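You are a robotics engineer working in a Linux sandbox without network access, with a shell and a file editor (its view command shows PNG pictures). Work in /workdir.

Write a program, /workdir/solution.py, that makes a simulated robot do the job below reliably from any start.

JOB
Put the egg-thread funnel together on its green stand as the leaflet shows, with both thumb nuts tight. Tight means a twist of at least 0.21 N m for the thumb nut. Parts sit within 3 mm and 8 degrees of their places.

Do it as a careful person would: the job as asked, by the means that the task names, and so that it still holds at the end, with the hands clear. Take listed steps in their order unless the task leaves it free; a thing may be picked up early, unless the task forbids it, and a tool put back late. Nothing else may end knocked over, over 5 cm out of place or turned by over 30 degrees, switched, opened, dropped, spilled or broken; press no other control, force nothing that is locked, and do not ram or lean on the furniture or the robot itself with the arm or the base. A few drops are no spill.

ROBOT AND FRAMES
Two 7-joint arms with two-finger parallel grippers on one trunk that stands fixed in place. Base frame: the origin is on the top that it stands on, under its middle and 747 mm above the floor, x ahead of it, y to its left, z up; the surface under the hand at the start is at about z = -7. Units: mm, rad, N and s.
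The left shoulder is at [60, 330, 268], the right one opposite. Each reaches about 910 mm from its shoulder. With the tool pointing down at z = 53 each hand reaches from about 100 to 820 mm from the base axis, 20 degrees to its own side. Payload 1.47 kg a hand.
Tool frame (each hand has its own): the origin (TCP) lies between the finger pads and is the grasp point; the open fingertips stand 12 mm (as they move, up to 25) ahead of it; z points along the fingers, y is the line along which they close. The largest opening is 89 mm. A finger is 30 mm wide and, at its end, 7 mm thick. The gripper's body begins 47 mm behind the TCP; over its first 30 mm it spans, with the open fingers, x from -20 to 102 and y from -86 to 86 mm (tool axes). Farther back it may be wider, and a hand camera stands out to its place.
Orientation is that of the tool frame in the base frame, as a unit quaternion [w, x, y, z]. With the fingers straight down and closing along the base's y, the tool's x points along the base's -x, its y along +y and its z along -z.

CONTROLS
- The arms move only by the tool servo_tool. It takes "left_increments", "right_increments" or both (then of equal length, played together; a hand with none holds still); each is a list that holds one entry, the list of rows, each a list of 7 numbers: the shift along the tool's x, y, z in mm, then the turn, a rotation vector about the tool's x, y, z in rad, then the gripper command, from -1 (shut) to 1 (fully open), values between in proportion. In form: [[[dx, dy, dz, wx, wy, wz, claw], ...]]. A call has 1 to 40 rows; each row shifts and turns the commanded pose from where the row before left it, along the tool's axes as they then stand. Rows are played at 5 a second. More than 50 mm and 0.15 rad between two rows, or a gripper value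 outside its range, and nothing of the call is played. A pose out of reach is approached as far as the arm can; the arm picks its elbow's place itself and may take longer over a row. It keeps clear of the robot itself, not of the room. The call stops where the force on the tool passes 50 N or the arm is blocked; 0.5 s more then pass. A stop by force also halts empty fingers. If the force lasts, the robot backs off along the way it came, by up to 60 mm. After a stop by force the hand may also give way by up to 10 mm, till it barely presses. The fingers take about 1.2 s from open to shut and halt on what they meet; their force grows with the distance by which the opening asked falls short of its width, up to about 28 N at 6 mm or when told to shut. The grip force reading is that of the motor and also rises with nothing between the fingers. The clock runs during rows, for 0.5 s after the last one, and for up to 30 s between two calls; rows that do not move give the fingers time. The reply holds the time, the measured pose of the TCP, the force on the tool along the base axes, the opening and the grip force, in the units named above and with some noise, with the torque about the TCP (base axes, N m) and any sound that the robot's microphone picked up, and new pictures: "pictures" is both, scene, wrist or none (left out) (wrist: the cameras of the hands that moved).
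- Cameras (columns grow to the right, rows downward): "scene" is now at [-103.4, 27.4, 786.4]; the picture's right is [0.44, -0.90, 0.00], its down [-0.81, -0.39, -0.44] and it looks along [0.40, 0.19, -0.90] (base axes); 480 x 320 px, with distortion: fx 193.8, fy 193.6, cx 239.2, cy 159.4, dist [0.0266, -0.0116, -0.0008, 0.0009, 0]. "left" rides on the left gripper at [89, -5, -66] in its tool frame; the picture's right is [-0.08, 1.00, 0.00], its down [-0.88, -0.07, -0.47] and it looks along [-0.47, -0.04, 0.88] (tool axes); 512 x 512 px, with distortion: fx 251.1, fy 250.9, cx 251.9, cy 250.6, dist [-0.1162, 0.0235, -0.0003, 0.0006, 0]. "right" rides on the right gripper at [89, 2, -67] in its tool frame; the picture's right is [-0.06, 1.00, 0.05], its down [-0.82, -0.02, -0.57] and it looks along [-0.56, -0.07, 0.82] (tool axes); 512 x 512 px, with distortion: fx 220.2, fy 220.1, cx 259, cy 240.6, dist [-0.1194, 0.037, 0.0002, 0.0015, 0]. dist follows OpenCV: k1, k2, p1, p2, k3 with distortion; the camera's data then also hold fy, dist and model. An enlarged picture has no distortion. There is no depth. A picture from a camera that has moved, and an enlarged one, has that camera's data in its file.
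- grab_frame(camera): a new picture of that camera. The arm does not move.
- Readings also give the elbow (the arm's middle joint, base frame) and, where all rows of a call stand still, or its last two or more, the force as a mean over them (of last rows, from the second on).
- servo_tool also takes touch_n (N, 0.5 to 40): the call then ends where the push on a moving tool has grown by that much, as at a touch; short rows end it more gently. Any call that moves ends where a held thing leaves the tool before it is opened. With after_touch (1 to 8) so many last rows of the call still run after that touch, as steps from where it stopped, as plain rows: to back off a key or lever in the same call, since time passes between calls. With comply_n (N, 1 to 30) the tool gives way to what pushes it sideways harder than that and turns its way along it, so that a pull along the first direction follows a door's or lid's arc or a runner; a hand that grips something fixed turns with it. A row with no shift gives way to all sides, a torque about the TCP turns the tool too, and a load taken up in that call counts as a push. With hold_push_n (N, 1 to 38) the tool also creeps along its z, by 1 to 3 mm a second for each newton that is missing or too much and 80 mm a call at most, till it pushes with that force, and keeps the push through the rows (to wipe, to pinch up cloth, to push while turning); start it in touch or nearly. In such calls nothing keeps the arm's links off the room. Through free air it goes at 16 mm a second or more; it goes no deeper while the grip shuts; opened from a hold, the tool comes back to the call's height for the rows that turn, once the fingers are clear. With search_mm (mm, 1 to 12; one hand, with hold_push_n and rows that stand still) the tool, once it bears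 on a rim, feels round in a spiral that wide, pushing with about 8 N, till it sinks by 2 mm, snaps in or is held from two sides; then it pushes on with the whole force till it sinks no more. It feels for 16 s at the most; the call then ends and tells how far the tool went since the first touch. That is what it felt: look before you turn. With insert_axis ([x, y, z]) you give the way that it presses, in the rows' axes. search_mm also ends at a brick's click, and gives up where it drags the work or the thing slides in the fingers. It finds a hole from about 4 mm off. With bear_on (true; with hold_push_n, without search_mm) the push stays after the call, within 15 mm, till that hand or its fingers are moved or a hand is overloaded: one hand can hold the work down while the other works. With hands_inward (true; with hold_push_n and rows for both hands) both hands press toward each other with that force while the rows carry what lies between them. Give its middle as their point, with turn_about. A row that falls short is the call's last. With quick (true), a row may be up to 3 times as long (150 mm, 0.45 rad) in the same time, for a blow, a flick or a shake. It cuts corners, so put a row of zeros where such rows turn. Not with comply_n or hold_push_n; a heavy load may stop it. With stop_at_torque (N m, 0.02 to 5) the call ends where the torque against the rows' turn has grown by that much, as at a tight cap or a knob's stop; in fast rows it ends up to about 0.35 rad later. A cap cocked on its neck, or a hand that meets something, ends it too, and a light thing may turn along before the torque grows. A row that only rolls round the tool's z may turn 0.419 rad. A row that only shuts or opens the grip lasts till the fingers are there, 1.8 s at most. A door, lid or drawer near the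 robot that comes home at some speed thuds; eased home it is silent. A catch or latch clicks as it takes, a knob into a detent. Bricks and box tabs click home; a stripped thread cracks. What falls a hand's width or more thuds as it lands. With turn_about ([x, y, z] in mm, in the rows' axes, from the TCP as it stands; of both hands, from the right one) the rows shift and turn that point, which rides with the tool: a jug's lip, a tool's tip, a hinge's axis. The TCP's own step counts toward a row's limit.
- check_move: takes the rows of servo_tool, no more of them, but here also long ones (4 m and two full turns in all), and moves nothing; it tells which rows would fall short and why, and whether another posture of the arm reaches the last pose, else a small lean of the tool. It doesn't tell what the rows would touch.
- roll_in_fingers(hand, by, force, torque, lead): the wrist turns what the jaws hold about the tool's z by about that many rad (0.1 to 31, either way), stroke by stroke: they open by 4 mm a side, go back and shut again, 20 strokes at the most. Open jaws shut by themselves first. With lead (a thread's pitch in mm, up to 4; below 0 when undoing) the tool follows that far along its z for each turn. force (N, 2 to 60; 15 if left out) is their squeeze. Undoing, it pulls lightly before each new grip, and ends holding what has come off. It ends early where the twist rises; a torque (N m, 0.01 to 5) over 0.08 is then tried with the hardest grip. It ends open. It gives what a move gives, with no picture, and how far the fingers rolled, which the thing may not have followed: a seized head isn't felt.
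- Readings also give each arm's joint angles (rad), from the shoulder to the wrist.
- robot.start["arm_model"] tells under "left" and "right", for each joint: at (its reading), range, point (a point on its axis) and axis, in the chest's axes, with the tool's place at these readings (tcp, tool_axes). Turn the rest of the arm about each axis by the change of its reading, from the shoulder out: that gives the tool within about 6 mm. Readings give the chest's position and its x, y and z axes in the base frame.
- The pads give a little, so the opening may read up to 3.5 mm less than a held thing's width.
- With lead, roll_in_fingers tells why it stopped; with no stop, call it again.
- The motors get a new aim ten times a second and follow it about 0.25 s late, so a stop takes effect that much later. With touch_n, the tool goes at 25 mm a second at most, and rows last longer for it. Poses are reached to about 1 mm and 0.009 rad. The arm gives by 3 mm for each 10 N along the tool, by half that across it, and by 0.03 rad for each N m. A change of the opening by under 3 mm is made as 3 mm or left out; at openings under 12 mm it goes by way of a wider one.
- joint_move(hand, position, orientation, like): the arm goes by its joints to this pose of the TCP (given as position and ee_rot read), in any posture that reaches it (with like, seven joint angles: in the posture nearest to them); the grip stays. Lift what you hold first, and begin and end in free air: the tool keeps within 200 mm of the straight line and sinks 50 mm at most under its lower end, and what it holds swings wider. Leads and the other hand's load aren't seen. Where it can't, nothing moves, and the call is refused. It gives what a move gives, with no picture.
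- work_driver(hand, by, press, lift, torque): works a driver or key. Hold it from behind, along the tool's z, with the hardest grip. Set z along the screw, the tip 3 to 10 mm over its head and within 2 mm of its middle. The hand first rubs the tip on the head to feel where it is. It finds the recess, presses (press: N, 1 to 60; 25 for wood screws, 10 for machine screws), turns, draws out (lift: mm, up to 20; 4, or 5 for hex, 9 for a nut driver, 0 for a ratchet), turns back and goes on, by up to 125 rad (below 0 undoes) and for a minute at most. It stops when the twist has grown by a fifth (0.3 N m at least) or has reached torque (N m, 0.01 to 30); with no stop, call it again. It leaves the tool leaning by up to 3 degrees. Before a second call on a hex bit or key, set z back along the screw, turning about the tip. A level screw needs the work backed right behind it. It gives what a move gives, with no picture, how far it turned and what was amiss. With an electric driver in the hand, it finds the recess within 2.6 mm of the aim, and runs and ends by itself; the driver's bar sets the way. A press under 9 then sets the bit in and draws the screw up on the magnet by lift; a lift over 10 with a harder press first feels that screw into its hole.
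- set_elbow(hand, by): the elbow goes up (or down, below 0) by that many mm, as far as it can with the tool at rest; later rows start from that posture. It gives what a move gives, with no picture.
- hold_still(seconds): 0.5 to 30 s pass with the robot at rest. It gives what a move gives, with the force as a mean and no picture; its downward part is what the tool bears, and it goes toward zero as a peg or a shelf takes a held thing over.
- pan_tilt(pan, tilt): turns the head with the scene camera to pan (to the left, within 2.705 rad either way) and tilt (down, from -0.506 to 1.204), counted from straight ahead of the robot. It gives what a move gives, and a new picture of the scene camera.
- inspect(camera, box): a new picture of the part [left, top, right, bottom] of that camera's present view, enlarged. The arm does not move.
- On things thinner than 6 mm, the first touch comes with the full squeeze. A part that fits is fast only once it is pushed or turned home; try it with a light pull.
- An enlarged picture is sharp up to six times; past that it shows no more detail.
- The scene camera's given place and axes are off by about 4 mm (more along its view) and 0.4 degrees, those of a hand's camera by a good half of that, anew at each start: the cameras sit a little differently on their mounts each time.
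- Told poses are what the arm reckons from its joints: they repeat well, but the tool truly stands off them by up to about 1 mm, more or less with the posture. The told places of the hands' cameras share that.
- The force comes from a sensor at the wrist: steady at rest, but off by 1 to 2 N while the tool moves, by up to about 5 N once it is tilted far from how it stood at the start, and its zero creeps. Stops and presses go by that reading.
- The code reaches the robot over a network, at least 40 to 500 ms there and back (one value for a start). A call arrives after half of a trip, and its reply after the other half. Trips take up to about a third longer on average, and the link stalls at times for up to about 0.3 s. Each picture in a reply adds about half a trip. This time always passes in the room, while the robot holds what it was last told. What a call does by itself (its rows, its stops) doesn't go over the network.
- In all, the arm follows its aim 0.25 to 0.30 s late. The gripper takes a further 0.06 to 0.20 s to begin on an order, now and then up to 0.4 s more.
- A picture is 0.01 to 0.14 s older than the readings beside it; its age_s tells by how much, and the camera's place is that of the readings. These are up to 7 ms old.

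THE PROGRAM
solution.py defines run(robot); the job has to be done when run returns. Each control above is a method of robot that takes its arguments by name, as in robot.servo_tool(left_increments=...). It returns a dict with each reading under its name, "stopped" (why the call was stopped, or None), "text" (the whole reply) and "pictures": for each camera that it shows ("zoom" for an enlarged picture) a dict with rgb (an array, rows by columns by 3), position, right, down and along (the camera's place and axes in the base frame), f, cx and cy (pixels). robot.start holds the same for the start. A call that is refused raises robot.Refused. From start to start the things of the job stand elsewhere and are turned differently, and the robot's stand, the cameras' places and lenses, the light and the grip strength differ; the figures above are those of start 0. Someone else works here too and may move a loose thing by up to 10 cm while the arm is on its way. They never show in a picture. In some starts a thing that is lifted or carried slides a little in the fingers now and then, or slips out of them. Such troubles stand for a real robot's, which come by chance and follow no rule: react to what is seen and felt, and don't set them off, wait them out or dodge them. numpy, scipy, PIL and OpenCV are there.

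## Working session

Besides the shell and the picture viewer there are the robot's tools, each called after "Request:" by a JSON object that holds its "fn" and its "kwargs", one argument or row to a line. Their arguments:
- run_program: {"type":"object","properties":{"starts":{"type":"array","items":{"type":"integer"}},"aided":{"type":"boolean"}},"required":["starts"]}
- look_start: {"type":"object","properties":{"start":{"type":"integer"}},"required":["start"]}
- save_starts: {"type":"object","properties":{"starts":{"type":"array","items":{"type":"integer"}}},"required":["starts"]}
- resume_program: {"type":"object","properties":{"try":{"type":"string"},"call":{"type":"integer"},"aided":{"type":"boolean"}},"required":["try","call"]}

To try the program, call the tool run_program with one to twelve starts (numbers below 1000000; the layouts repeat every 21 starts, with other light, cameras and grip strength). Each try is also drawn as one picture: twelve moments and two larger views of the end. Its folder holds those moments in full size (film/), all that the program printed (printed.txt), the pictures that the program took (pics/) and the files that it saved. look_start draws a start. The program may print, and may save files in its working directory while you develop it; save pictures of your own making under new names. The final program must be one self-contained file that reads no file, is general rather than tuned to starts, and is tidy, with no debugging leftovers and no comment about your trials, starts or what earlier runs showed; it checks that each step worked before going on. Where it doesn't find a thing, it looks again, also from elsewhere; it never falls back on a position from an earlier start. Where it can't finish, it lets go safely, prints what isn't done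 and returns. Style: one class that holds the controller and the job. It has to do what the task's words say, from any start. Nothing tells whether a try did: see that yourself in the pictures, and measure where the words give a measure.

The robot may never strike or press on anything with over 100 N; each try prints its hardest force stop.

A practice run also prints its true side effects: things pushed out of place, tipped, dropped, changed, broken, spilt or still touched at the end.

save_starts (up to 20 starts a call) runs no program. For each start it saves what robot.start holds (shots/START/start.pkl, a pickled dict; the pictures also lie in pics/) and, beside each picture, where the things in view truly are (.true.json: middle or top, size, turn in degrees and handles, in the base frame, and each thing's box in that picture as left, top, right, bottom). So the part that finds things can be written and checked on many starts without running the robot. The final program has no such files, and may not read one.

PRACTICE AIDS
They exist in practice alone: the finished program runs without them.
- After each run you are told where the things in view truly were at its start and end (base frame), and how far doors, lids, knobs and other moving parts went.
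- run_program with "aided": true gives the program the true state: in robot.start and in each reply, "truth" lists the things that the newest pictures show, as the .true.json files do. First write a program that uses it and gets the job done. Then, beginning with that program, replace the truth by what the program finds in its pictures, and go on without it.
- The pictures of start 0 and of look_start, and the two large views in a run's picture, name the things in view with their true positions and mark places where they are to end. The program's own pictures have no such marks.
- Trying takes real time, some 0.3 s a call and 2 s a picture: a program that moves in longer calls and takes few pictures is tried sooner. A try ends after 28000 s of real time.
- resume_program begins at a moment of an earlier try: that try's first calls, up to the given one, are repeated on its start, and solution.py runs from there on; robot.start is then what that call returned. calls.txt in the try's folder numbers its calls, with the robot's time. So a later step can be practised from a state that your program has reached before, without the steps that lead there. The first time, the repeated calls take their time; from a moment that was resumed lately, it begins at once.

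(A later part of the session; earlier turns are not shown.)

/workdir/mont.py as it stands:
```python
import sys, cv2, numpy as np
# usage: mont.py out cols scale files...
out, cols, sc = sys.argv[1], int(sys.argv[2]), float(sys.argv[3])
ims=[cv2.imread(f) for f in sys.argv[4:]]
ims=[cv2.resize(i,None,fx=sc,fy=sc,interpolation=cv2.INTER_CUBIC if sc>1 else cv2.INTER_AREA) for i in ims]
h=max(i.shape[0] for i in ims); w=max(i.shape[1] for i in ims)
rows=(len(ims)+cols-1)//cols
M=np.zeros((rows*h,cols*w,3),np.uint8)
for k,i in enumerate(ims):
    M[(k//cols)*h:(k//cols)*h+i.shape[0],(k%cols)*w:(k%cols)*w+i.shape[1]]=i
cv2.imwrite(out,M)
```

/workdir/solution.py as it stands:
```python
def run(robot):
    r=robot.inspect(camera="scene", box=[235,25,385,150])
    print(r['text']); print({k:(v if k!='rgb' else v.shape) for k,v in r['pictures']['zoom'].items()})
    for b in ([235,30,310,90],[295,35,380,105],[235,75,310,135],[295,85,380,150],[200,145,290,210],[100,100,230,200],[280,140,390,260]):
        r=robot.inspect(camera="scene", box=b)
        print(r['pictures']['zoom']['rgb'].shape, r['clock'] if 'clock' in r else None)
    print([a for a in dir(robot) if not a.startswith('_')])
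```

View /tmp/a.png

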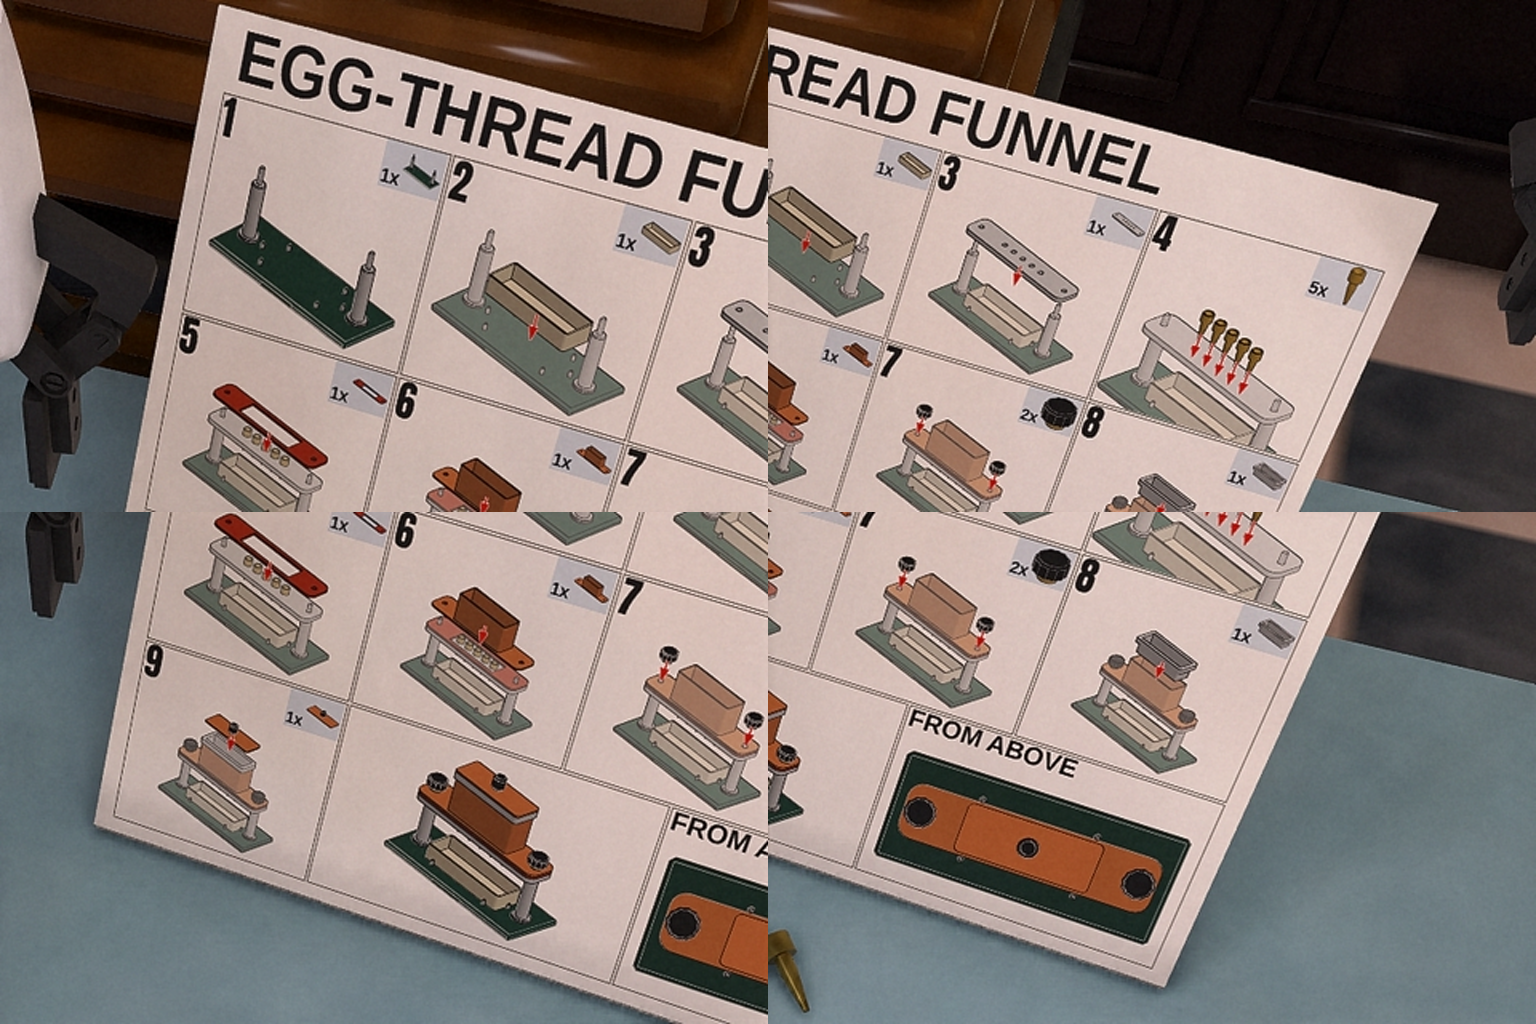

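View /tmp/b.png

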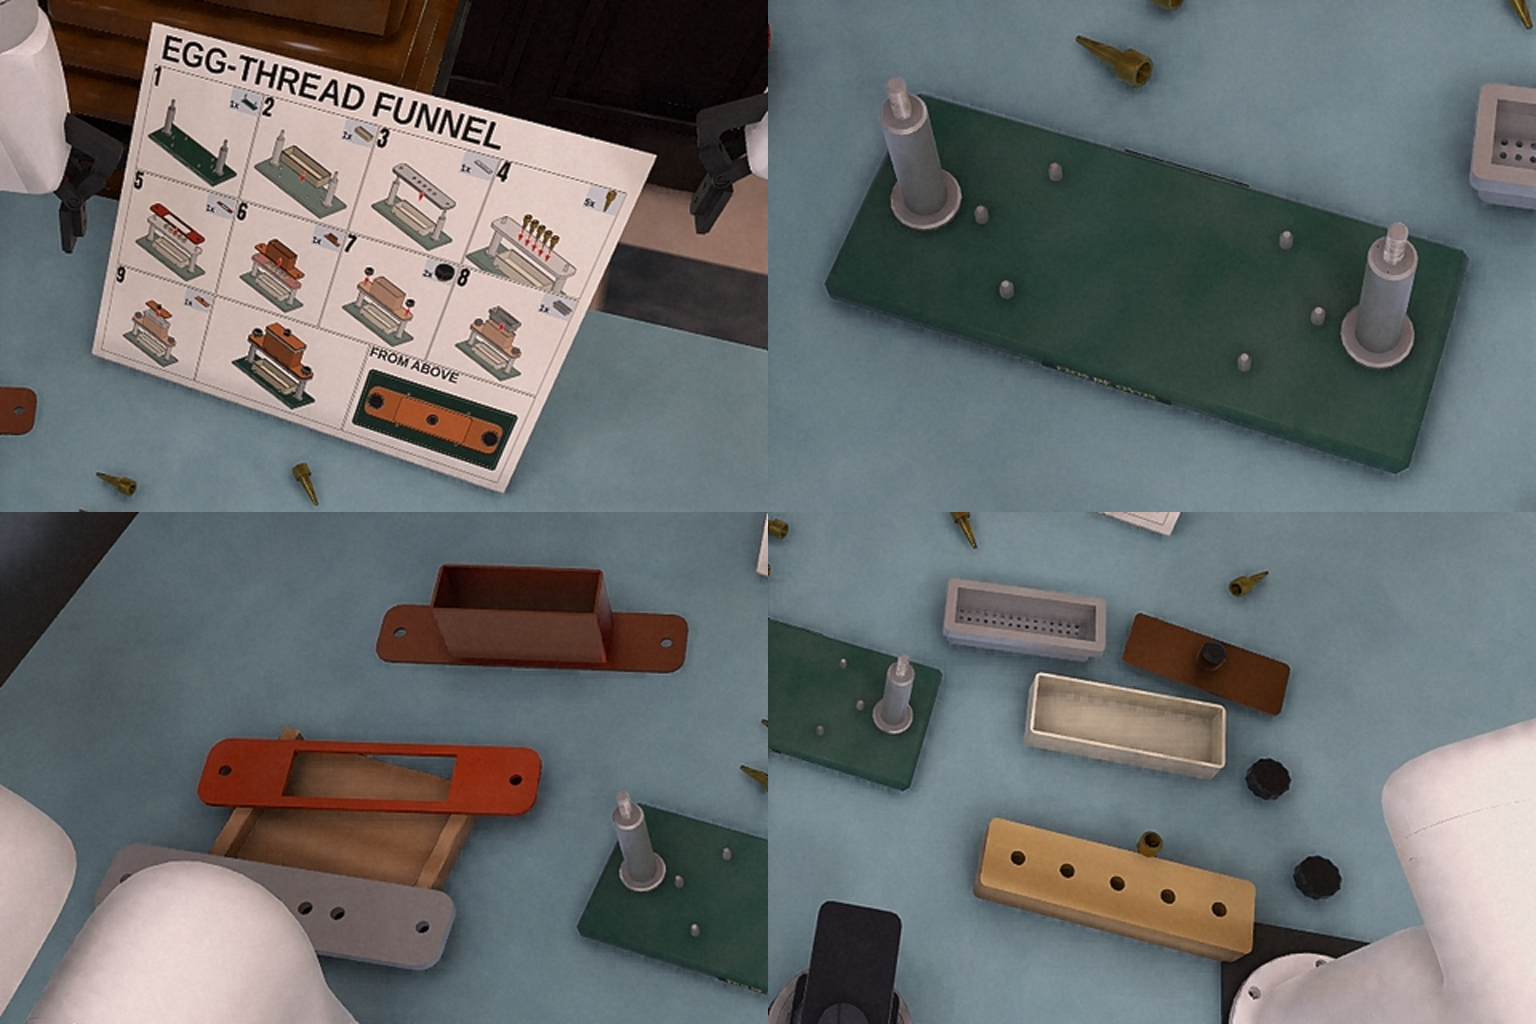

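View /workdir/runs/003_start1/film.png

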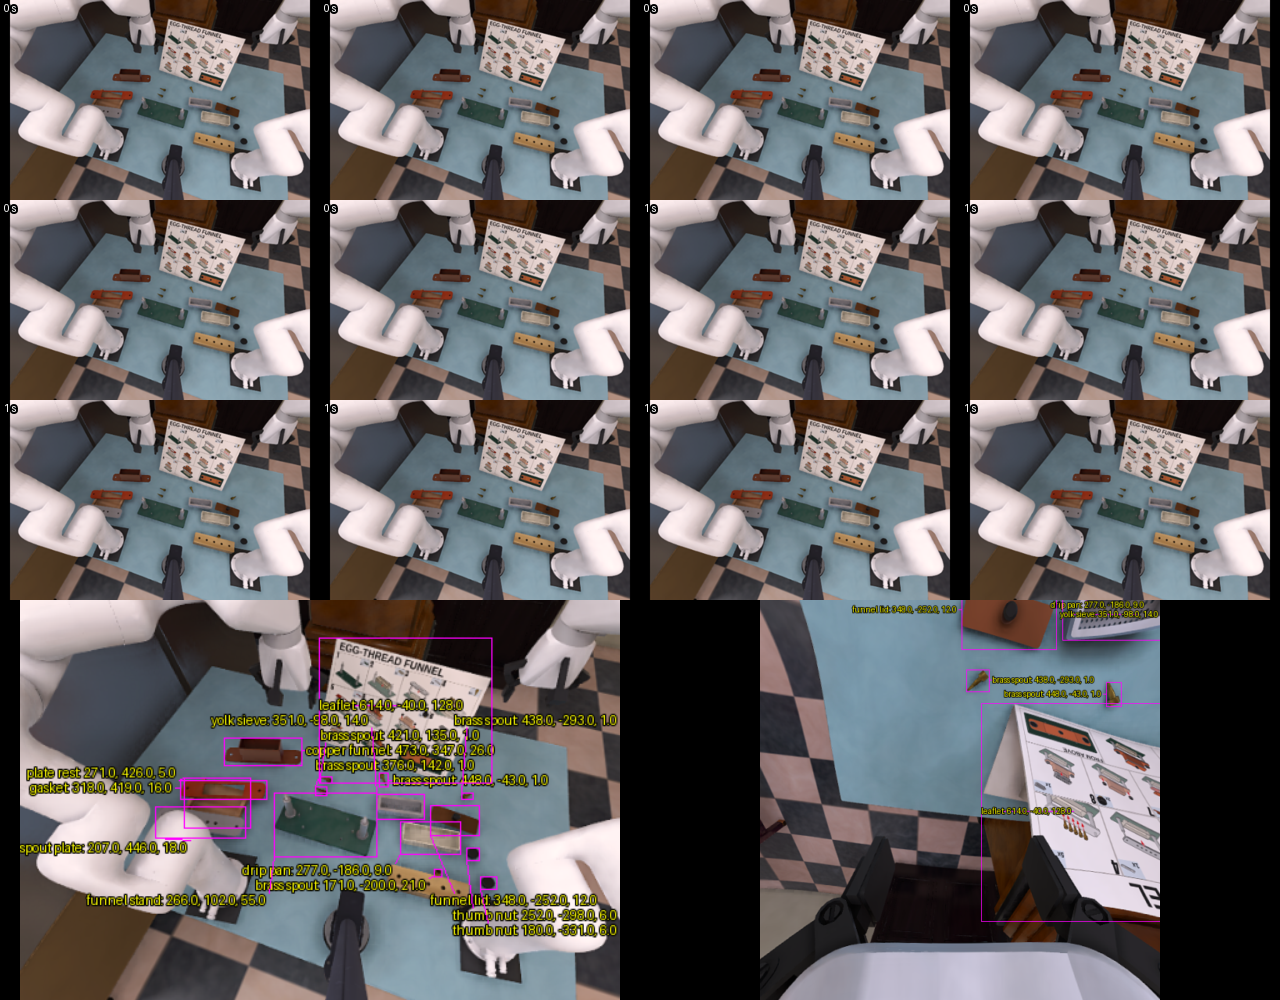

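```bash
cd /workdir; python3 mont.py /tmp/a.png 4 1 $(for i in 0 2 3 4 5 6 7 8 9 10 11 12; do echo shots/$i/pics/000_scene.png; done); python3 mont.py /tmp/b.png 4 1 $(for i in 13 14 15 16 17 18 19; do echo shots/$i/pics/000_scene.png; done)
python3 - <<'E'
import json,glob,pickle,collections
import numpy as np
P=collections.defaultdict(list)
for s in range(20):
    T={}
    for c in ('scene','left','right'):
        d=json.load(open(f'/workdir/shots/{s}/pics/000_{c}.true.json'))
        for t in d['things']:
            T[(t['name'],tuple(t['centre']))]=t
    st=pickle.load(open(f'/workdir/shots/{s}/start.pkl','rb'))
    print(s,len(T),'L',st['left_position'],'R',st['right_position'],st['head pan, tilt'], [ (t['centre'],t['tilt']) for t in T.values() if t['name']=='brass spout' and abs(t['tilt']-79)>2],[ (t['name'],t['centre'],t['tilt']) for t in T.values() if t['name']!='brass spout' and abs(t['tilt'])>0])
    for t in T.values(): P[t['name']].append(t['centre']+[t['yaw']])
for n,v in P.items():
    v=np.array(v); print(n,len(v),v[:,:3].min(0),v[:,:3].max(0), sorted(np.round(v[:,3]).astype(int).tolist()) if len(v)<25 else '')
E
```

```text
0 16 L [395.3, 504.1, 275.4] R [463.3, 5.5, 272.6] [0.452, 1.112] [] []
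1 16 L [449.7, 213.7, 275.3] R [549.6, -330.2, 274.9] [0.183, 1.066] [([171.0, -200.0, 21.0], 10)] []
2 16 L [410.3, 278.5, 297.5] R [382.7, -83.3, 350.4] [0.356, 1.105] [] []
3 16 L [468.3, 256.6, 249.7] R [366.6, -137.7, 341.5] [0.332, 1.114] [] []
4 16 L [430.6, 316.0, 302.7] R [385.0, -69.6, 329.3] [0.281, 1.126] [] []
5 16 L [416.8, 402.2, 321.1] R [538.3, 31.3, 237.0] [0.421, 1.084] [] []
6 16 L [391.2, 31.9, 329.4] R [380.8, -375.3, 347.6] [-0.033, 1.127] [] [('spout rack', [216.0, -295.0, 12.0], 180)]
7 16 L [437.0, 429.7, 306.2] R [461.9, 32.6, 271.1] [0.541, 1.122] [] []
8 16 L [423.0, 187.4, 296.9] R [441.9, -245.5, 275.6] [0.264, 1.131] [] [('spout rack', [211.0, -151.0, 18.0], 90)]
9 16 L [442.8, 135.7, 257.2] R [430.2, -170.0, 285.6] [0.197, 1.108] [] []
10 16 L [461.5, -36.1, 243.3] R [68.1, -730.4, 306.0] [-0.354, 1.161] [([242.0, -513.0, 16.0], 9)] []
11 16 L [337.5, 521.3, 347.5] R [387.0, 57.5, 284.9] [0.557, 1.1] [] []
12 16 L [443.7, 129.5, 287.1] R [340.3, -193.9, 337.6] [0.159, 1.141] [] [('spout rack', [220.0, -124.0, 21.0], 90)]
13 16 L [351.2, 172.4, 341.0] R [360.7, -151.9, 348.1] [0.201, 1.126] [] []
14 16 L [396.8, 502.9, 270.3] R [461.4, 32.5, 302.3] [0.658, 1.121] [] []
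15 16 L [440.5, 303.2, 277.3] R [381.0, -90.5, 325.4] [0.428, 1.124] [] []
16 16 L [473.7, 466.2, 317.2] R [387.8, -56.1, 279.7] [0.175, 1.131] [] [('spout rack', [175.0, -72.0, 23.0], 90)]
17 14 L [406.3, 347.1, 258.2] R [388.9, -42.6, 291.9] [0.606, 1.086] [] []
18 16 L [384.2, 76.4, 345.5] R [416.3, -202.1, 246.7] [0.394, 0.946] [] []
19 16 L [409.6, 493.1, 261.1] R [462.3, 9.9, 267.8] [0.529, 1.117] [] []
drip pan 20 [ 228. -623.    3.] [485. 161.  12.] [-175, -166, -105, -100, -91, -90, -80, -80, -34, 18, 73, 75, 78, 84, 88, 91, 100, 101, 155, 161]
spout plate 18 [ -7. 130.  12.] [280. 643.  21.] [-138, -105, -96, 56, 59, 64, 66, 67, 74, 75, 78, 79, 83, 91, 99, 103, 119, 131]
gasket 19 [ 98. 114.  10.] [352. 611.  19.] [-140, -124, -95, -84, -61, 60, 60, 67, 70, 70, 77, 78, 80, 81, 91, 95, 96, 98, 128]
copper funnel 20 [291.  -8.  20.] [525. 597.  29.] [-118, -114, -108, -104, -103, -102, -101, -98, -91, -82, -82, -78, -64, -21, 0, 69, 71, 100, 111, 111]
brass spout 99 [  -2. -547.   -4.] [582. 387.  21.] 
yolk sieve 20 [ 168. -442.    8.] [505. 186.  17.] [-174, -162, -142, -109, -99, -98, -89, -88, -81, -66, -61, -54, -50, -40, -9, 74, 90, 102, 104, 152]
funnel lid 20 [  68. -368.    6.] [450. 314.  15.] [-131, -104, -103, -94, -93, -90, -85, -85, -84, -83, -76, 1, 7, 40, 55, 74, 79, 105, 113, 115]
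thumb nut 40 [  25. -453.    0.] [558. 196.   9.] 
leaflet 19 [ 545. -106.  123.] [686. 374. 131.] [-107, -103, -103, -102, -101, -100, -100, -100, -100, -98, -92, -92, -87, -86, -83, -83, -82, -77, -77]
plate rest 8 [158. 124.  -1.] [314. 540.   6.] [-112, -112, -105, -99, -96, -84, -82, -55]
spout rack 18 [ 171. -295.    8.] [258.  39.  23.] [-107, -104, -104, -100, -97, -96, -91, -90, -87, -86, -84, -84, -81, -80, -76, -65, -55, -45]
funnel stand 17 [ 204. -164.   49.] [304. 309.  58.] [-103, -100, -98, -98, -97, -96, -96, -96, -96, -94, -92, -86, -86, -84, -84, -80, -72]
```

View /tmp/a.png

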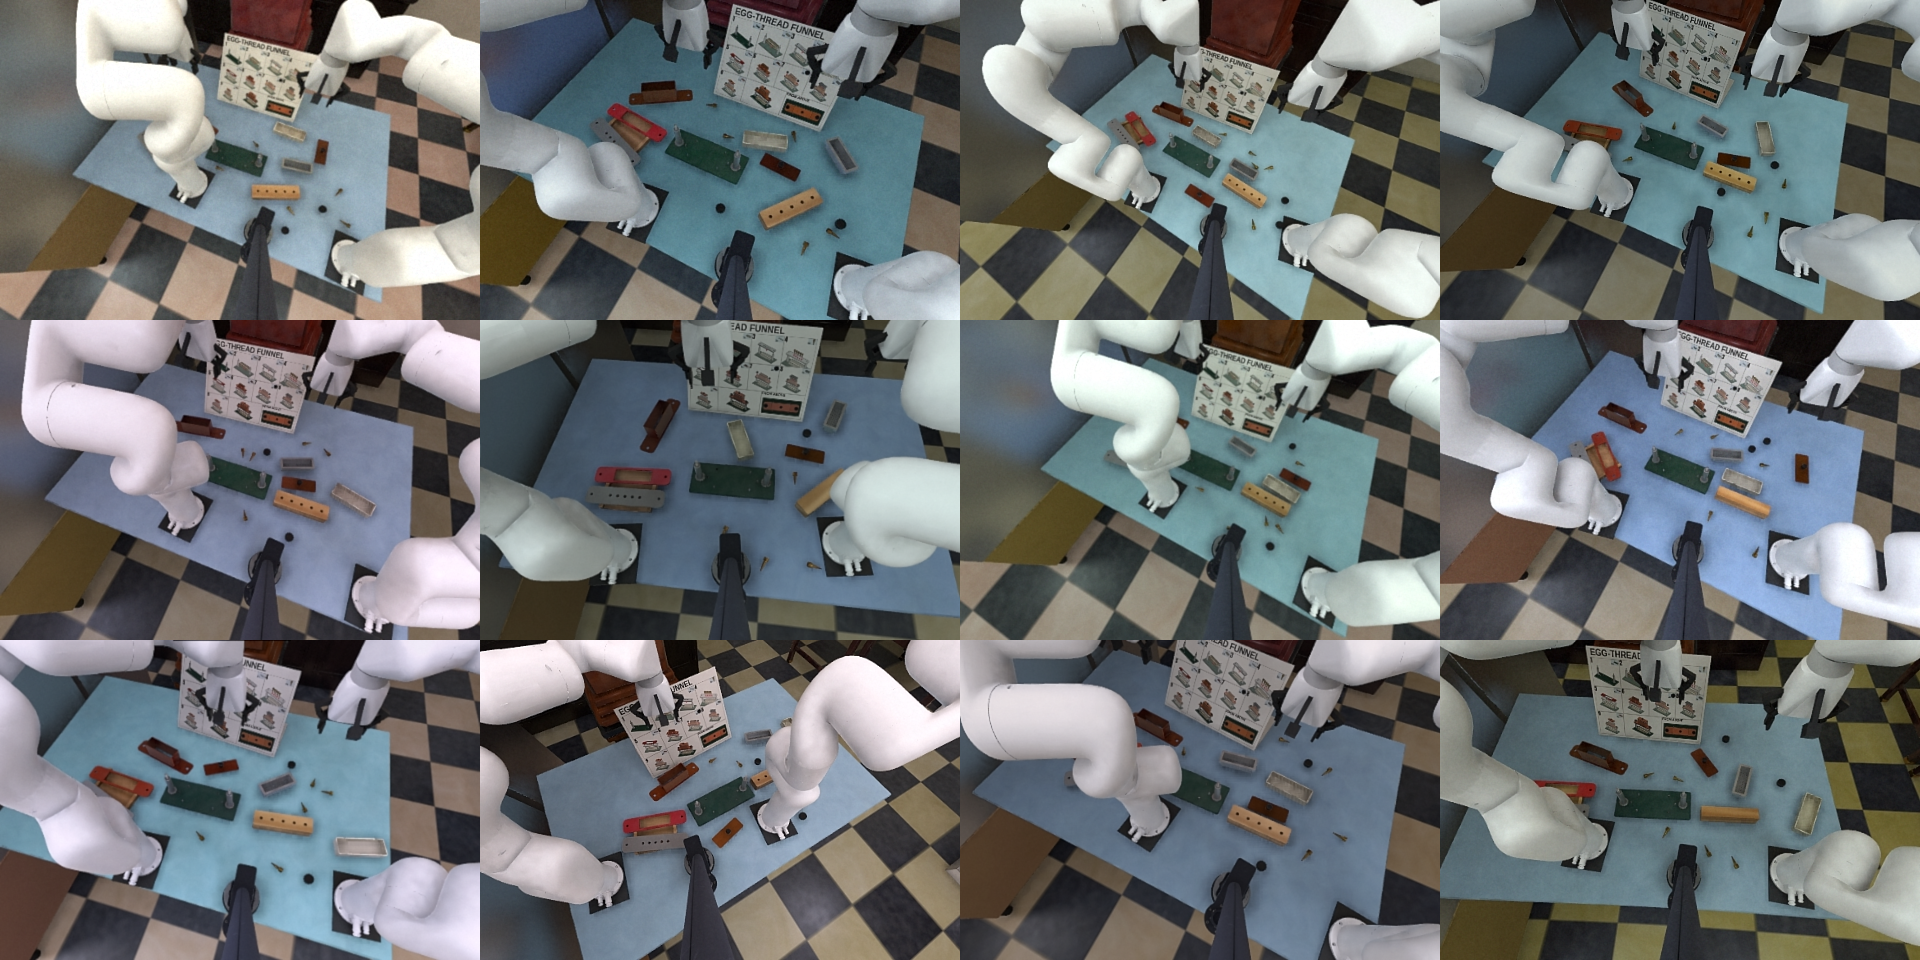

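View /tmp/b.png

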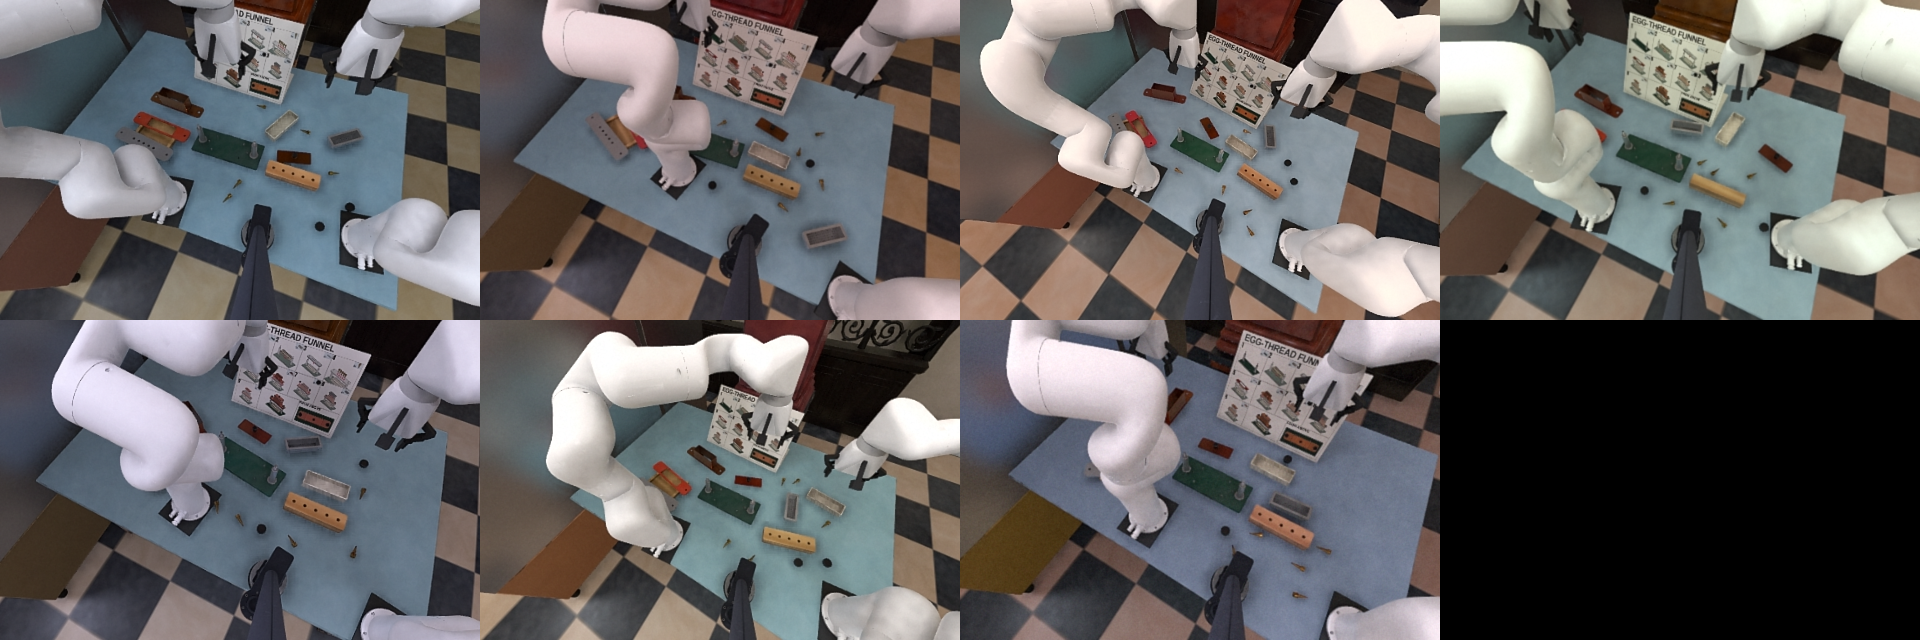

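```bash
mkdir -p /workdir/dev; cd /workdir; cat > dev/base.py <<'E'
import numpy as np, time
from scipy.spatial.transform import Rotation as Rot
np.set_printoptions(precision=2,suppress=True,linewidth=200)
def qR(q): return Rot.from_quat([q[1],q[2],q[3],q[0]]).as_matrix()
def Rq(R):
    q=Rot.from_matrix(R).as_quat(); return [float(q[3]),float(q[0]),float(q[1]),float(q[2])]
def Rz(a): return Rot.from_rotvec([0,0,a]).as_matrix()
def Ry(a): return Rot.from_rotvec([0,a,0]).as_matrix()
def down(yaw,pitch=0):
    # yaw: direction of tool x (camera side) in degrees; pitch>0: camera up
    return Rz(np.radians(yaw))@np.diag([1.,-1,-1])@Ry(np.radians(pitch))
class B:
    def __init__(s,robot):
        s.r=robot; s.st=dict(robot.start); s.claw={'left':1.,'right':1.}
    def upd(s,r):
        s.st.update(r); return r
    def pose(s,h): return np.array(s.st[h+'_position'],float), qR(s.st[h+'_ee_rot'])
    def rows(s,h,p,R,step=40,rot=0.14,claw=None):
        p0,R0=s.pose(h)
        if claw is not None: s.claw[h]=claw
        w=Rot.from_matrix(R0.T@R).as_rotvec(); d=np.array(p,float)-p0
        n=max(1,int(np.ceil(max(np.linalg.norm(d)/step,np.linalg.norm(w)/rot))))
        out=[];Rc=R0
        for i in range(n):
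            out.append([*map(float,Rc.T@d/n),*map(float,w/n),float(s.claw[h])]); Rc=Rc@Rot.from_rotvec(w/n).as_matrix()
        return out
    def move(s,h,p,R,step=40,rot=0.14,claw=None,**k):
        rows=s.rows(h,p,R,step,rot,claw)
        for i in range(0,len(rows),40):
            r=s.upd(s.r.servo_tool(**{h+'_increments':[rows[i:i+40]]},**k))
            if r['stopped']: break
        p1,R1=s.pose(h)
        print('move',h,np.array(p),'err',p1-p,np.round(np.degrees(Rot.from_matrix(R1@R.T).as_rotvec()),2),r['stopped'],'q',np.array(r[h+'_joint angles']),'F',r[h+'_ft_force'],'w',r[h+'_grip_width'],'t',r['clock'])
        return r
    def grip(s,h,c):
        s.claw[h]=c
        r=s.upd(s.r.servo_tool(**{h+'_increments':[[[0,0,0,0,0,0,float(c)]]]}))
        print('grip',h,c,r[h+'_grip_width'],r[h+'_finger_force'],r[h+'_ft_force'],r['clock']); return r
    def frame(s,c):
        r=s.r.grab_frame(camera=c); return r['pictures'][c]
    def proj(s,pic,P):
        P=np.atleast_2d(P)-pic['position']
        x,y,z=P@pic['right'],P@pic['down'],P@pic['along']
        x,y=x/z,y/z
        if 'dist' in pic:
            k1,k2,p1,p2,k3=pic['dist']; r2=x*x+y*y; g=1+k1*r2+k2*r2*r2
            x,y=x*g+2*p1*x*y+p2*(r2+2*x*x),y*g+p1*(r2+2*y*y)+2*p2*x*y
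        return np.c_[pic['f']*x+pic['cx'],pic.get('fy',pic['f'])*y+pic['cy']]
    def zoom(s,c,pic,P,rad):
        u=s.proj(pic,P)[0]; d=(np.array(P)-pic['position'])@pic['along']; k=rad*pic['f']/d
        H,W=pic['rgb'].shape[:2]
        box=[int(max(0,u[0]-k)),int(max(0,u[1]-k)),int(min(W,u[0]+k)),int(min(H,u[1]+k))]
        r=s.r.inspect(camera=c,box=box); print('zoom',box,r['text']); return r['pictures']['zoom']
E
cat > dev/e1.py <<'E'
def run(robot):
    b=B(robot)
    print(robot.start['truth'][:2])
    t=time.time()
    r=b.move('left',[350,102,200],down(180)); print(r['text']); print(r.keys())
    p=b.frame('left'); b.zoom('left',p,[266,102,40],170)
    b.zoom('left',p,[280,201,100],30); b.zoom('left',p,[252,3,100],30)
    r=b.move('left',[300,200,150],down(180,45))
    p=b.frame('left'); b.zoom('left',p,[280,201,100],30)
    r=b.move('left',[300,200,200],down(180))
    r=b.move('left',[330,440,150],down(180))
    p=b.frame('left'); b.zoom('left',p,[260,430,20],160)
    b.zoom('left',p,[207,446,20],70);b.zoom('left',p,[207,546,20],40)
    r=b.move('left',[520,350,180],down(180))
    p=b.frame('left'); b.zoom('left',p,[473,347,20],150)
    r=b.move('right',[430,-250,200],down(180))
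    r=b.move('right',[350,-150,120],down(180))
    p=b.frame('right'); b.zoom('right',p,[277,-186,10],90); b.zoom('right',p,[351,-98,20],80);b.zoom('right',p,[348,-252,10],80);b.zoom('right',p,[448,-43,0],30)
    r=b.move('right',[480,-293,70],down(180))
    p=b.frame('right'); b.zoom('right',p,[438,-293,0],30)
    b.grip('right',-1); p=b.frame('right')
    b.grip('right',-0.4); p=b.frame('right')
    print(robot.check_move(right_increments=[[[0,0,-100,0,0,0,1],[0,0,0,0,0,3,1],[0,0,0,0,0,-3,1],[0,0,0,0,0,-3,1],[0,0,-900,0,0,0,1]]]))
    print(time.time()-t)
E
cat dev/base.py dev/e1.py > solution.py
```

```text
(no output)
```

Request:
{"fn": "run_program", "kwargs": {
  "starts": [1],
  "aided": true
}}

```text
start 1: the program ran to its end; ended at 21 s after 32 calls; force stops 0; side effects: none; picture: runs/004_start1/film.png
truly, at the start (base frame, mm): drip pan middle [277.0, -186.0, 9.0], turned -91.0 degrees; spout plate middle [207.0, 446.0, 18.0], turned 91.0 degrees; gasket middle [318.0, 419.0, 16.0], turned 98.0 degrees; copper funnel middle [473.0, 347.0, 26.0], turned -82.0 degrees; brass spout middle [376.0, 142.0, 1.0], turned -24.0 degrees; brass spout middle [448.0, -43.0, 1.0], turned 125.0 degrees; brass spout middle [421.0, 135.0, 1.0], turned -20.0 degrees; brass spout middle [438.0, -293.0, 1.0], turned -135.0 degrees; brass spout middle [171.0, -200.0, 21.0], turned 96.0 degrees; yolk sieve middle [351.0, -98.0, 14.0], turned -89.0 degrees; funnel lid middle [348.0, -252.0, 12.0], turned -103.0 degrees; thumb nut middle [252.0, -298.0, 6.0], turned -120.0 degrees; thumb nut middle [180.0, -331.0, 6.0], turned -28.0 degrees; funnel stand middle [266.0, 102.0, 55.0], turned -98.0 degrees; leaflet middle [614.0, -40.0, 128.0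], turned -103.0 degrees; plate rest middle [271.0, 426.0, 5.0], turned -96.0 degrees
truly, at the end (base frame, mm): drip pan middle [277.0, -186.0, 9.0], turned -91.0 degrees; spout plate middle [207.0, 446.0, 18.0], turned 91.0 degrees; gasket middle [318.0, 419.0, 16.0], turned 98.0 degrees; copper funnel middle [473.0, 347.0, 26.0], turned -82.0 degrees; brass spout middle [376.0, 142.0, 1.0], turned -24.0 degrees; brass spout middle [448.0, -43.0, 1.0], turned 125.0 degrees; brass spout middle [421.0, 135.0, 1.0], turned -20.0 degrees; brass spout middle [438.0, -293.0, 1.0], turned -135.0 degrees; brass spout middle [171.0, -200.0, 21.0], turned 96.0 degrees; yolk sieve middle [351.0, -98.0, 14.0], turned -89.0 degrees; funnel lid middle [348.0, -252.0, 12.0], turned -103.0 degrees; thumb nut middle [252.0, -298.0, 6.0], turned -120.0 degrees; thumb nut middle [180.0, -331.0, 6.0], turned -28.0 degrees; leaflet middle [614.0, -40.0, 128.0], turned -103.0 degrees; plate rest middle [271.0, 426.0, 5.0], turned -96.0 degrees; spout rack middle [141.0, -180.0, 14.0], turned -94.0 degrees
m and 2.025 rad; no clear posture reaches the last pose from here)', 'right hand would fall short': 'row 4, 5 (row 4: joint 7 at its end (1 is at the shoulder); short by 0.0 mm and 2.025 rad; no clear posture reaches the last pose from here)', 'truth': [{'name': 'drip pan', 'centre': [277.0, -186.0, 9.0], 'size': [150.0, 54.0, 26.0], 'yaw': -91.0, 'tilt': 0, 'foot_top_z': [-4.0, 22.0]}, {'name': 'spout plate', 'centre': [207.0, 446.0, 18.0], 'size': [244.0, 56.0, 8.0], 'yaw': 91.0, 'tilt': 0, 'foot_top_z': [14.0, 22.0]}, {'name': 'gasket', 'centre': [318.0, 419.0, 16.0], 'size': [244.0, 56.0, 4.0], 'yaw': 98.0, 'tilt': 0, 'foot_top_z': [14.0, 18.0]}, {'name': 'copper funnel', 'centre':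 [473.0, 347.0, 26.0], 'size': [244.0, 56.0, 60.0], 'yaw': -82.0, 'tilt': 0, 'foot_top_z': [-4.0, 56.0]}, {'name': 'brass spout', 'centre': [376.0, 142.0, 1.0], 'size': [16.0, 16.0, 41.0], 'yaw': -24.0, 'tilt': 79, 'foot_top_z': [-12.0, 15.0]}, {'name': 'brass spout', 'centre': [448.0, -43.0, 1.0], 'size': [16.0, 16.0, 41.0], 'yaw': 125.0, 'tilt': 79, 'foot_top_z': [-12.0, 15.0]}, {'name': 'brass spout', 'centre': [421.0, 135.0, 1.0], 'size': [16.0, 16.0, 41.0], 'yaw': -20.0, 'tilt': 79, 'foot_top_z': [-12.0, 15.0]}, {'name': 'brass spout', 'centre': [438.0, -293.0, 1.0], 'size': [16.0, 16.0, 41.0], 'yaw': -135.0, 'tilt': 79, 'foot_top_z': [-12.0, 15.0]}, {'name': 'brass spout', 'centre': [171.0, -200.0, 21.0], 'size': [16.0, 16.0, 41.0], 'yaw': 96.0, 'tilt': 10, 'foot_top_z': [0.0, 43.0]}, {'name': 'yolk sieve', 'centre': [351.0, -98.0, 14.0], 'size': [130.0, 50.0, 36.0], 'yaw': -89.0, 'tilt': 0, 'foot_top_z': [-4.0, 32.0]}, {'name': 'funnel lid', 'centre': [348.0, -252.0, 12.0], 'size': [130.0, 50.0, 32.0], 'yaw': -103.0, 'tilt': 0, 'foot_top_z': [-4.0, 28.0]}, {'name': 'thumb nut', 'centre': [252.0, -298.0, 6.0], 'size': [30.0, 30.0, 20.0], 'yaw': -120.0, 'tilt': 0, 'foot_top_z': [-4.0, 16.0]}, {'name': 'thumb nut', 'centre': [180.0, -331.0, 6.0], 'size': [30.0, 30.0, 20.0], 'yaw': -28.0, 'tilt': 0, 'foot_top_z': [-4.0, 16.0]}, {'name': 'leaflet', 'centre': [614.0, -40.0, 128.0], 'size': [420.0, 193.0, 265.0], 'yaw': -103.0, 'tilt': 0, 'foot_top_z': [-4.0, 261.0]}, {'name': 'plate rest', 'centre': [271.0, 426.0, 5.0], 'size': [162.0, 140.0, 18.0], 'yaw': -96.0, 'tilt': 0, 'foot_top_z': [-4.0, 14.0]}, {'name': 'spout rack', 'centre': [141.0, -180.0, 14.0], 'size': [192.0, 52.0, 36.0], 'yaw': -94.0, 'tilt': 0, 'foot_top_z': [-4.0, 32.0]}], 'pictures': {}}
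29.413394689559937
```

```bash
cd /workdir; cut -c1-420 runs/004_start1/printed.txt; ls runs/004_start1/pics | grep png | tr '\n' ' '; cat runs/004_start1/pics/002_zoom.json
```

```text
[{'name': 'drip pan', 'centre': [277.0, -186.0, 9.0], 'size': [150.0, 54.0, 26.0], 'yaw': -91.0, 'tilt': 0, 'foot_top_z': [-4.0, 22.0]}, {'name': 'spout plate', 'centre': [207.0, 446.0, 18.0], 'size': [244.0, 56.0, 8.0], 'yaw': 91.0, 'tilt': 0, 'foot_top_z': [14.0, 22.0]}]
move left [350 102 200] err [-0.8  0.1 -0.8] [ 0.23 -0.    0.11] None q [ 1.72 -0.55 -0.95  2.42 -0.49  1.12 -2.06] F [-0.1, -0.2, 0.3] w 88.8 t 1.6
clock: 1.6
left_position: [349.2, 102.1, 199.2]
left_ee_rot: [0.0, -0.001, 1.0, 0.002]
left_ft_force: [-0.1, -0.2, 0.3]
left_wrist_torque: [0.03, 0.01, 0.0]
left_grip_width: 88.8
left_finger_force: 0.0
left_joint angles: [1.723, -0.55, -0.949, 2.416, -0.494, 1.122, -2.059]
left_elbow: [122.1, 449.0, 534.2]
right_position: [549.6, -330.2, 274.9]
right_ee_rot: [0.0, 0.0, 1.0, 0.0]
right_ft_force: [-0.3, -0.1, 0.1]
right_wrist_torque: [0.02, -0.05, 0.0]
right_grip_width: 88.8
right_finger_force: 0.1
right_joint angles: [-1.272, 0.853, 1.775, 1.796, -0.831, 1.573, -2.541]
right_elbow: [172.0, -519.0, 468.9]
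left joints allow a turn about the tool's z of: [1.396, -5.585]
chest position: [0.0, 0.0, 268.0]
chest axes: [[1.0, 0.0, 0.0], [0.0, 1.0, 0.0], [0.0, 0.0, 1.0]]
head pan, tilt: [0.183, 1.066]
dict_keys(['stopped', 'text', 'clock', 'left_position', 'left_ee_rot', 'left_ft_force', 'left_wrist_torque', 'left_grip_width', 'left_finger_force', 'left_joint angles', 'left_elbow', 'right_position', 'right_ee_rot', 'right_ft_force', 'right_wrist_torque', 'right_grip_width', 'right_finger_force', 'right_joint angles', 'right_elbow', "left joints allow a turn about the tool's z of", 'chest position', 'chest axes', '
zoom [0, 0, 504, 327] 0.81 times; it has an f, cx and cy of its own
zoom [370, 58, 480, 168] 3.90 times; it has an f, cx and cy of its own
zoom [0, 0, 123, 122] 2.63 times; it has an f, cx and cy of its own
move left [300 200 150] err [ 1.3  0.3 -0.3] [-0.15  0.03 -0.06] None q [ 2.07 -0.61 -1.66  2.24 -0.18  1.57 -2.46] F [-1.0, 0.7, 0.8] w 88.8 t 3.9
zoom [204, 239, 310, 346] 4.72 times; it has an f, cx and cy of its own
move left [300 200 200] err [-0.3 -0.2  0.7] [-0.23 -0.11  0.11] None q [ 1.31 -0.9  -0.69  2.68 -0.55  1.28 -2.13] F [-0.4, -0.2, 0.0] w 88.8 t 6.0
move left [330 440 150] err [ 0.5 -1.1  0.5] [0.11 0.23 0.  ] None q [ 0.86 -1.19 -1.08  2.67 -0.98  1.45 -2.7 ] F [-0.2, 0.0, 0.0] w 88.8 t 8.7
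zoom [0, 0, 498, 359] 0.83 times; it has an f, cx and cy of its own
zoom [128, 0, 400, 136] 1.68 times; it has an f, cx and cy of its own
zoom [357, 0, 508, 88] 2.62 times; it has an f, cx and cy of its own
move left [520 350 180] err [-0.5  1.  -0.3] [0.11 0.23 0.  ] None q [ 1.7  -0.84 -1.46  2.09 -0.88  1.31 -2.55] F [-0.1, -0.2, 0.1] w 88.8 t 12.0
zoom [48, 0, 448, 329] 1.09 times; it has an f, cx and cy of its own
move right [ 430 -250  200] err [-0.5  0.7 -0.3] [-0.11 -0.23 -0.11] None q [-1.5   0.92  1.98  2.34 -0.84  1.38 -2.23] F [0.1, 0.2, -0.1] w 88.8 t 13.8
move right [ 350 -150  120] err [ 0.3 -0.5  0.5] [ 0.    0.23 -0.11] None q [-1.29  0.83  1.89  2.58 -0.9   1.11 -1.9 ] F [0.0, -0.3, -0.3] w 88.8 t 15.2
zoom [80, 23, 328, 271] 1.86 times; it has an f, cx and cy of its own
zoom [217, 145, 407, 335] 2.47 times; it has an f, cx and cy of its own
zoom [47, 141, 230, 323] 2.49 times; it has an f, cx and cy of its own
zoom [315, 278, 369, 331] 8.45 times; it has an f, cx and cy of its own
move right [ 480 -293   70] err [ 0.9  0.2 -0.3] [0.23 0.34 0.  ] None q [-1.32  0.9   1.48  2.32 -1.08  1.07 -2.31] F [-0.1, -0.2, 0.0] w 88.8 t 17.4
zoom [205, 156, 300, 250] 5.25 times; it has an f, cx and cy of its own
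grip right -1 0.0 22.0 [0.1, -0.2, 0.1] 19.6
grip right -0.4 26.8 0.0 [0.0, 0.0, -0.2] 21.0
{'stopped': None, 'text': 'right hand would fall short: row 4, 5 (row 4: joint 7 at its end (1 is at the shoulder); short by 0.0 mm and 2.025 rad; no clear posture reaches the last pose from here)', 'right hand would fall short': 'row 4, 5 (row 4: joint 7 at its end (1 is at the shoulder); short by 0.0 mm and 2.025 rad; no clear posture reaches the last pose from here)', 'truth': [{'name': 'drip pan', 'centre': [277.
29.413394689559937
000_left.png 000_right.png 000_scene.png 002_left.png 003_zoom.png 004_zoom.png 005_zoom.png 007_left.png 008_zoom.png 012_left.png 013_zoom.png 014_zoom.png 015_zoom.png 018_left.png 019_zoom.png 022_right.png 023_zoom.png 024_zoom.png 025_zoom.png 026_zoom.png 029_right.png 030_zoom.png 032_right.png 034_right.png cat: runs/004_start1/pics/002_zoom.json: No such file or directory
```

```bash
cd /workdir/runs/004_start1/pics; python3 /workdir/mont.py /tmp/a.png 3 1 002_left.png 004_zoom.png 007_left.png 008_zoom.png 012_left.png 014_zoom.png 018_left.png 019_zoom.png 015_zoom.png;  python3 /workdir/mont.py /tmp/b.png 3 1 022_right.png 023_zoom.png 024_zoom.png 025_zoom.png 026_zoom.png 029_right.png 030_zoom.png 032_right.png 034_right.png; cat 004_zoom.json; cat 002_left.json
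```

```text
{"position": [259.5, 102.9, 266.7], "right": [-0.0171, 0.9983, 0.0551], "down": [0.8218, -0.0173, 0.5695], "along": [0.5695, 0.055, -0.8202], "f": 1098.6, "cx": -391.8, "cy": 843.3, "age_s": 0.02}{"position": [259.2, 102.5, 266.6], "right": [-0.0169, 0.9982, 0.0563], "down": [0.8215, -0.0182, 0.57], "along": [0.57, 0.0559, -0.8198], "f": 281.5, "cx": 271.4, "cy": 251.6, "fy": 281.4, "dist": [-0.0823, 0.0023, 0.0011, 0.0009, 0], "model": "radial", "age_s": 0.033}
```

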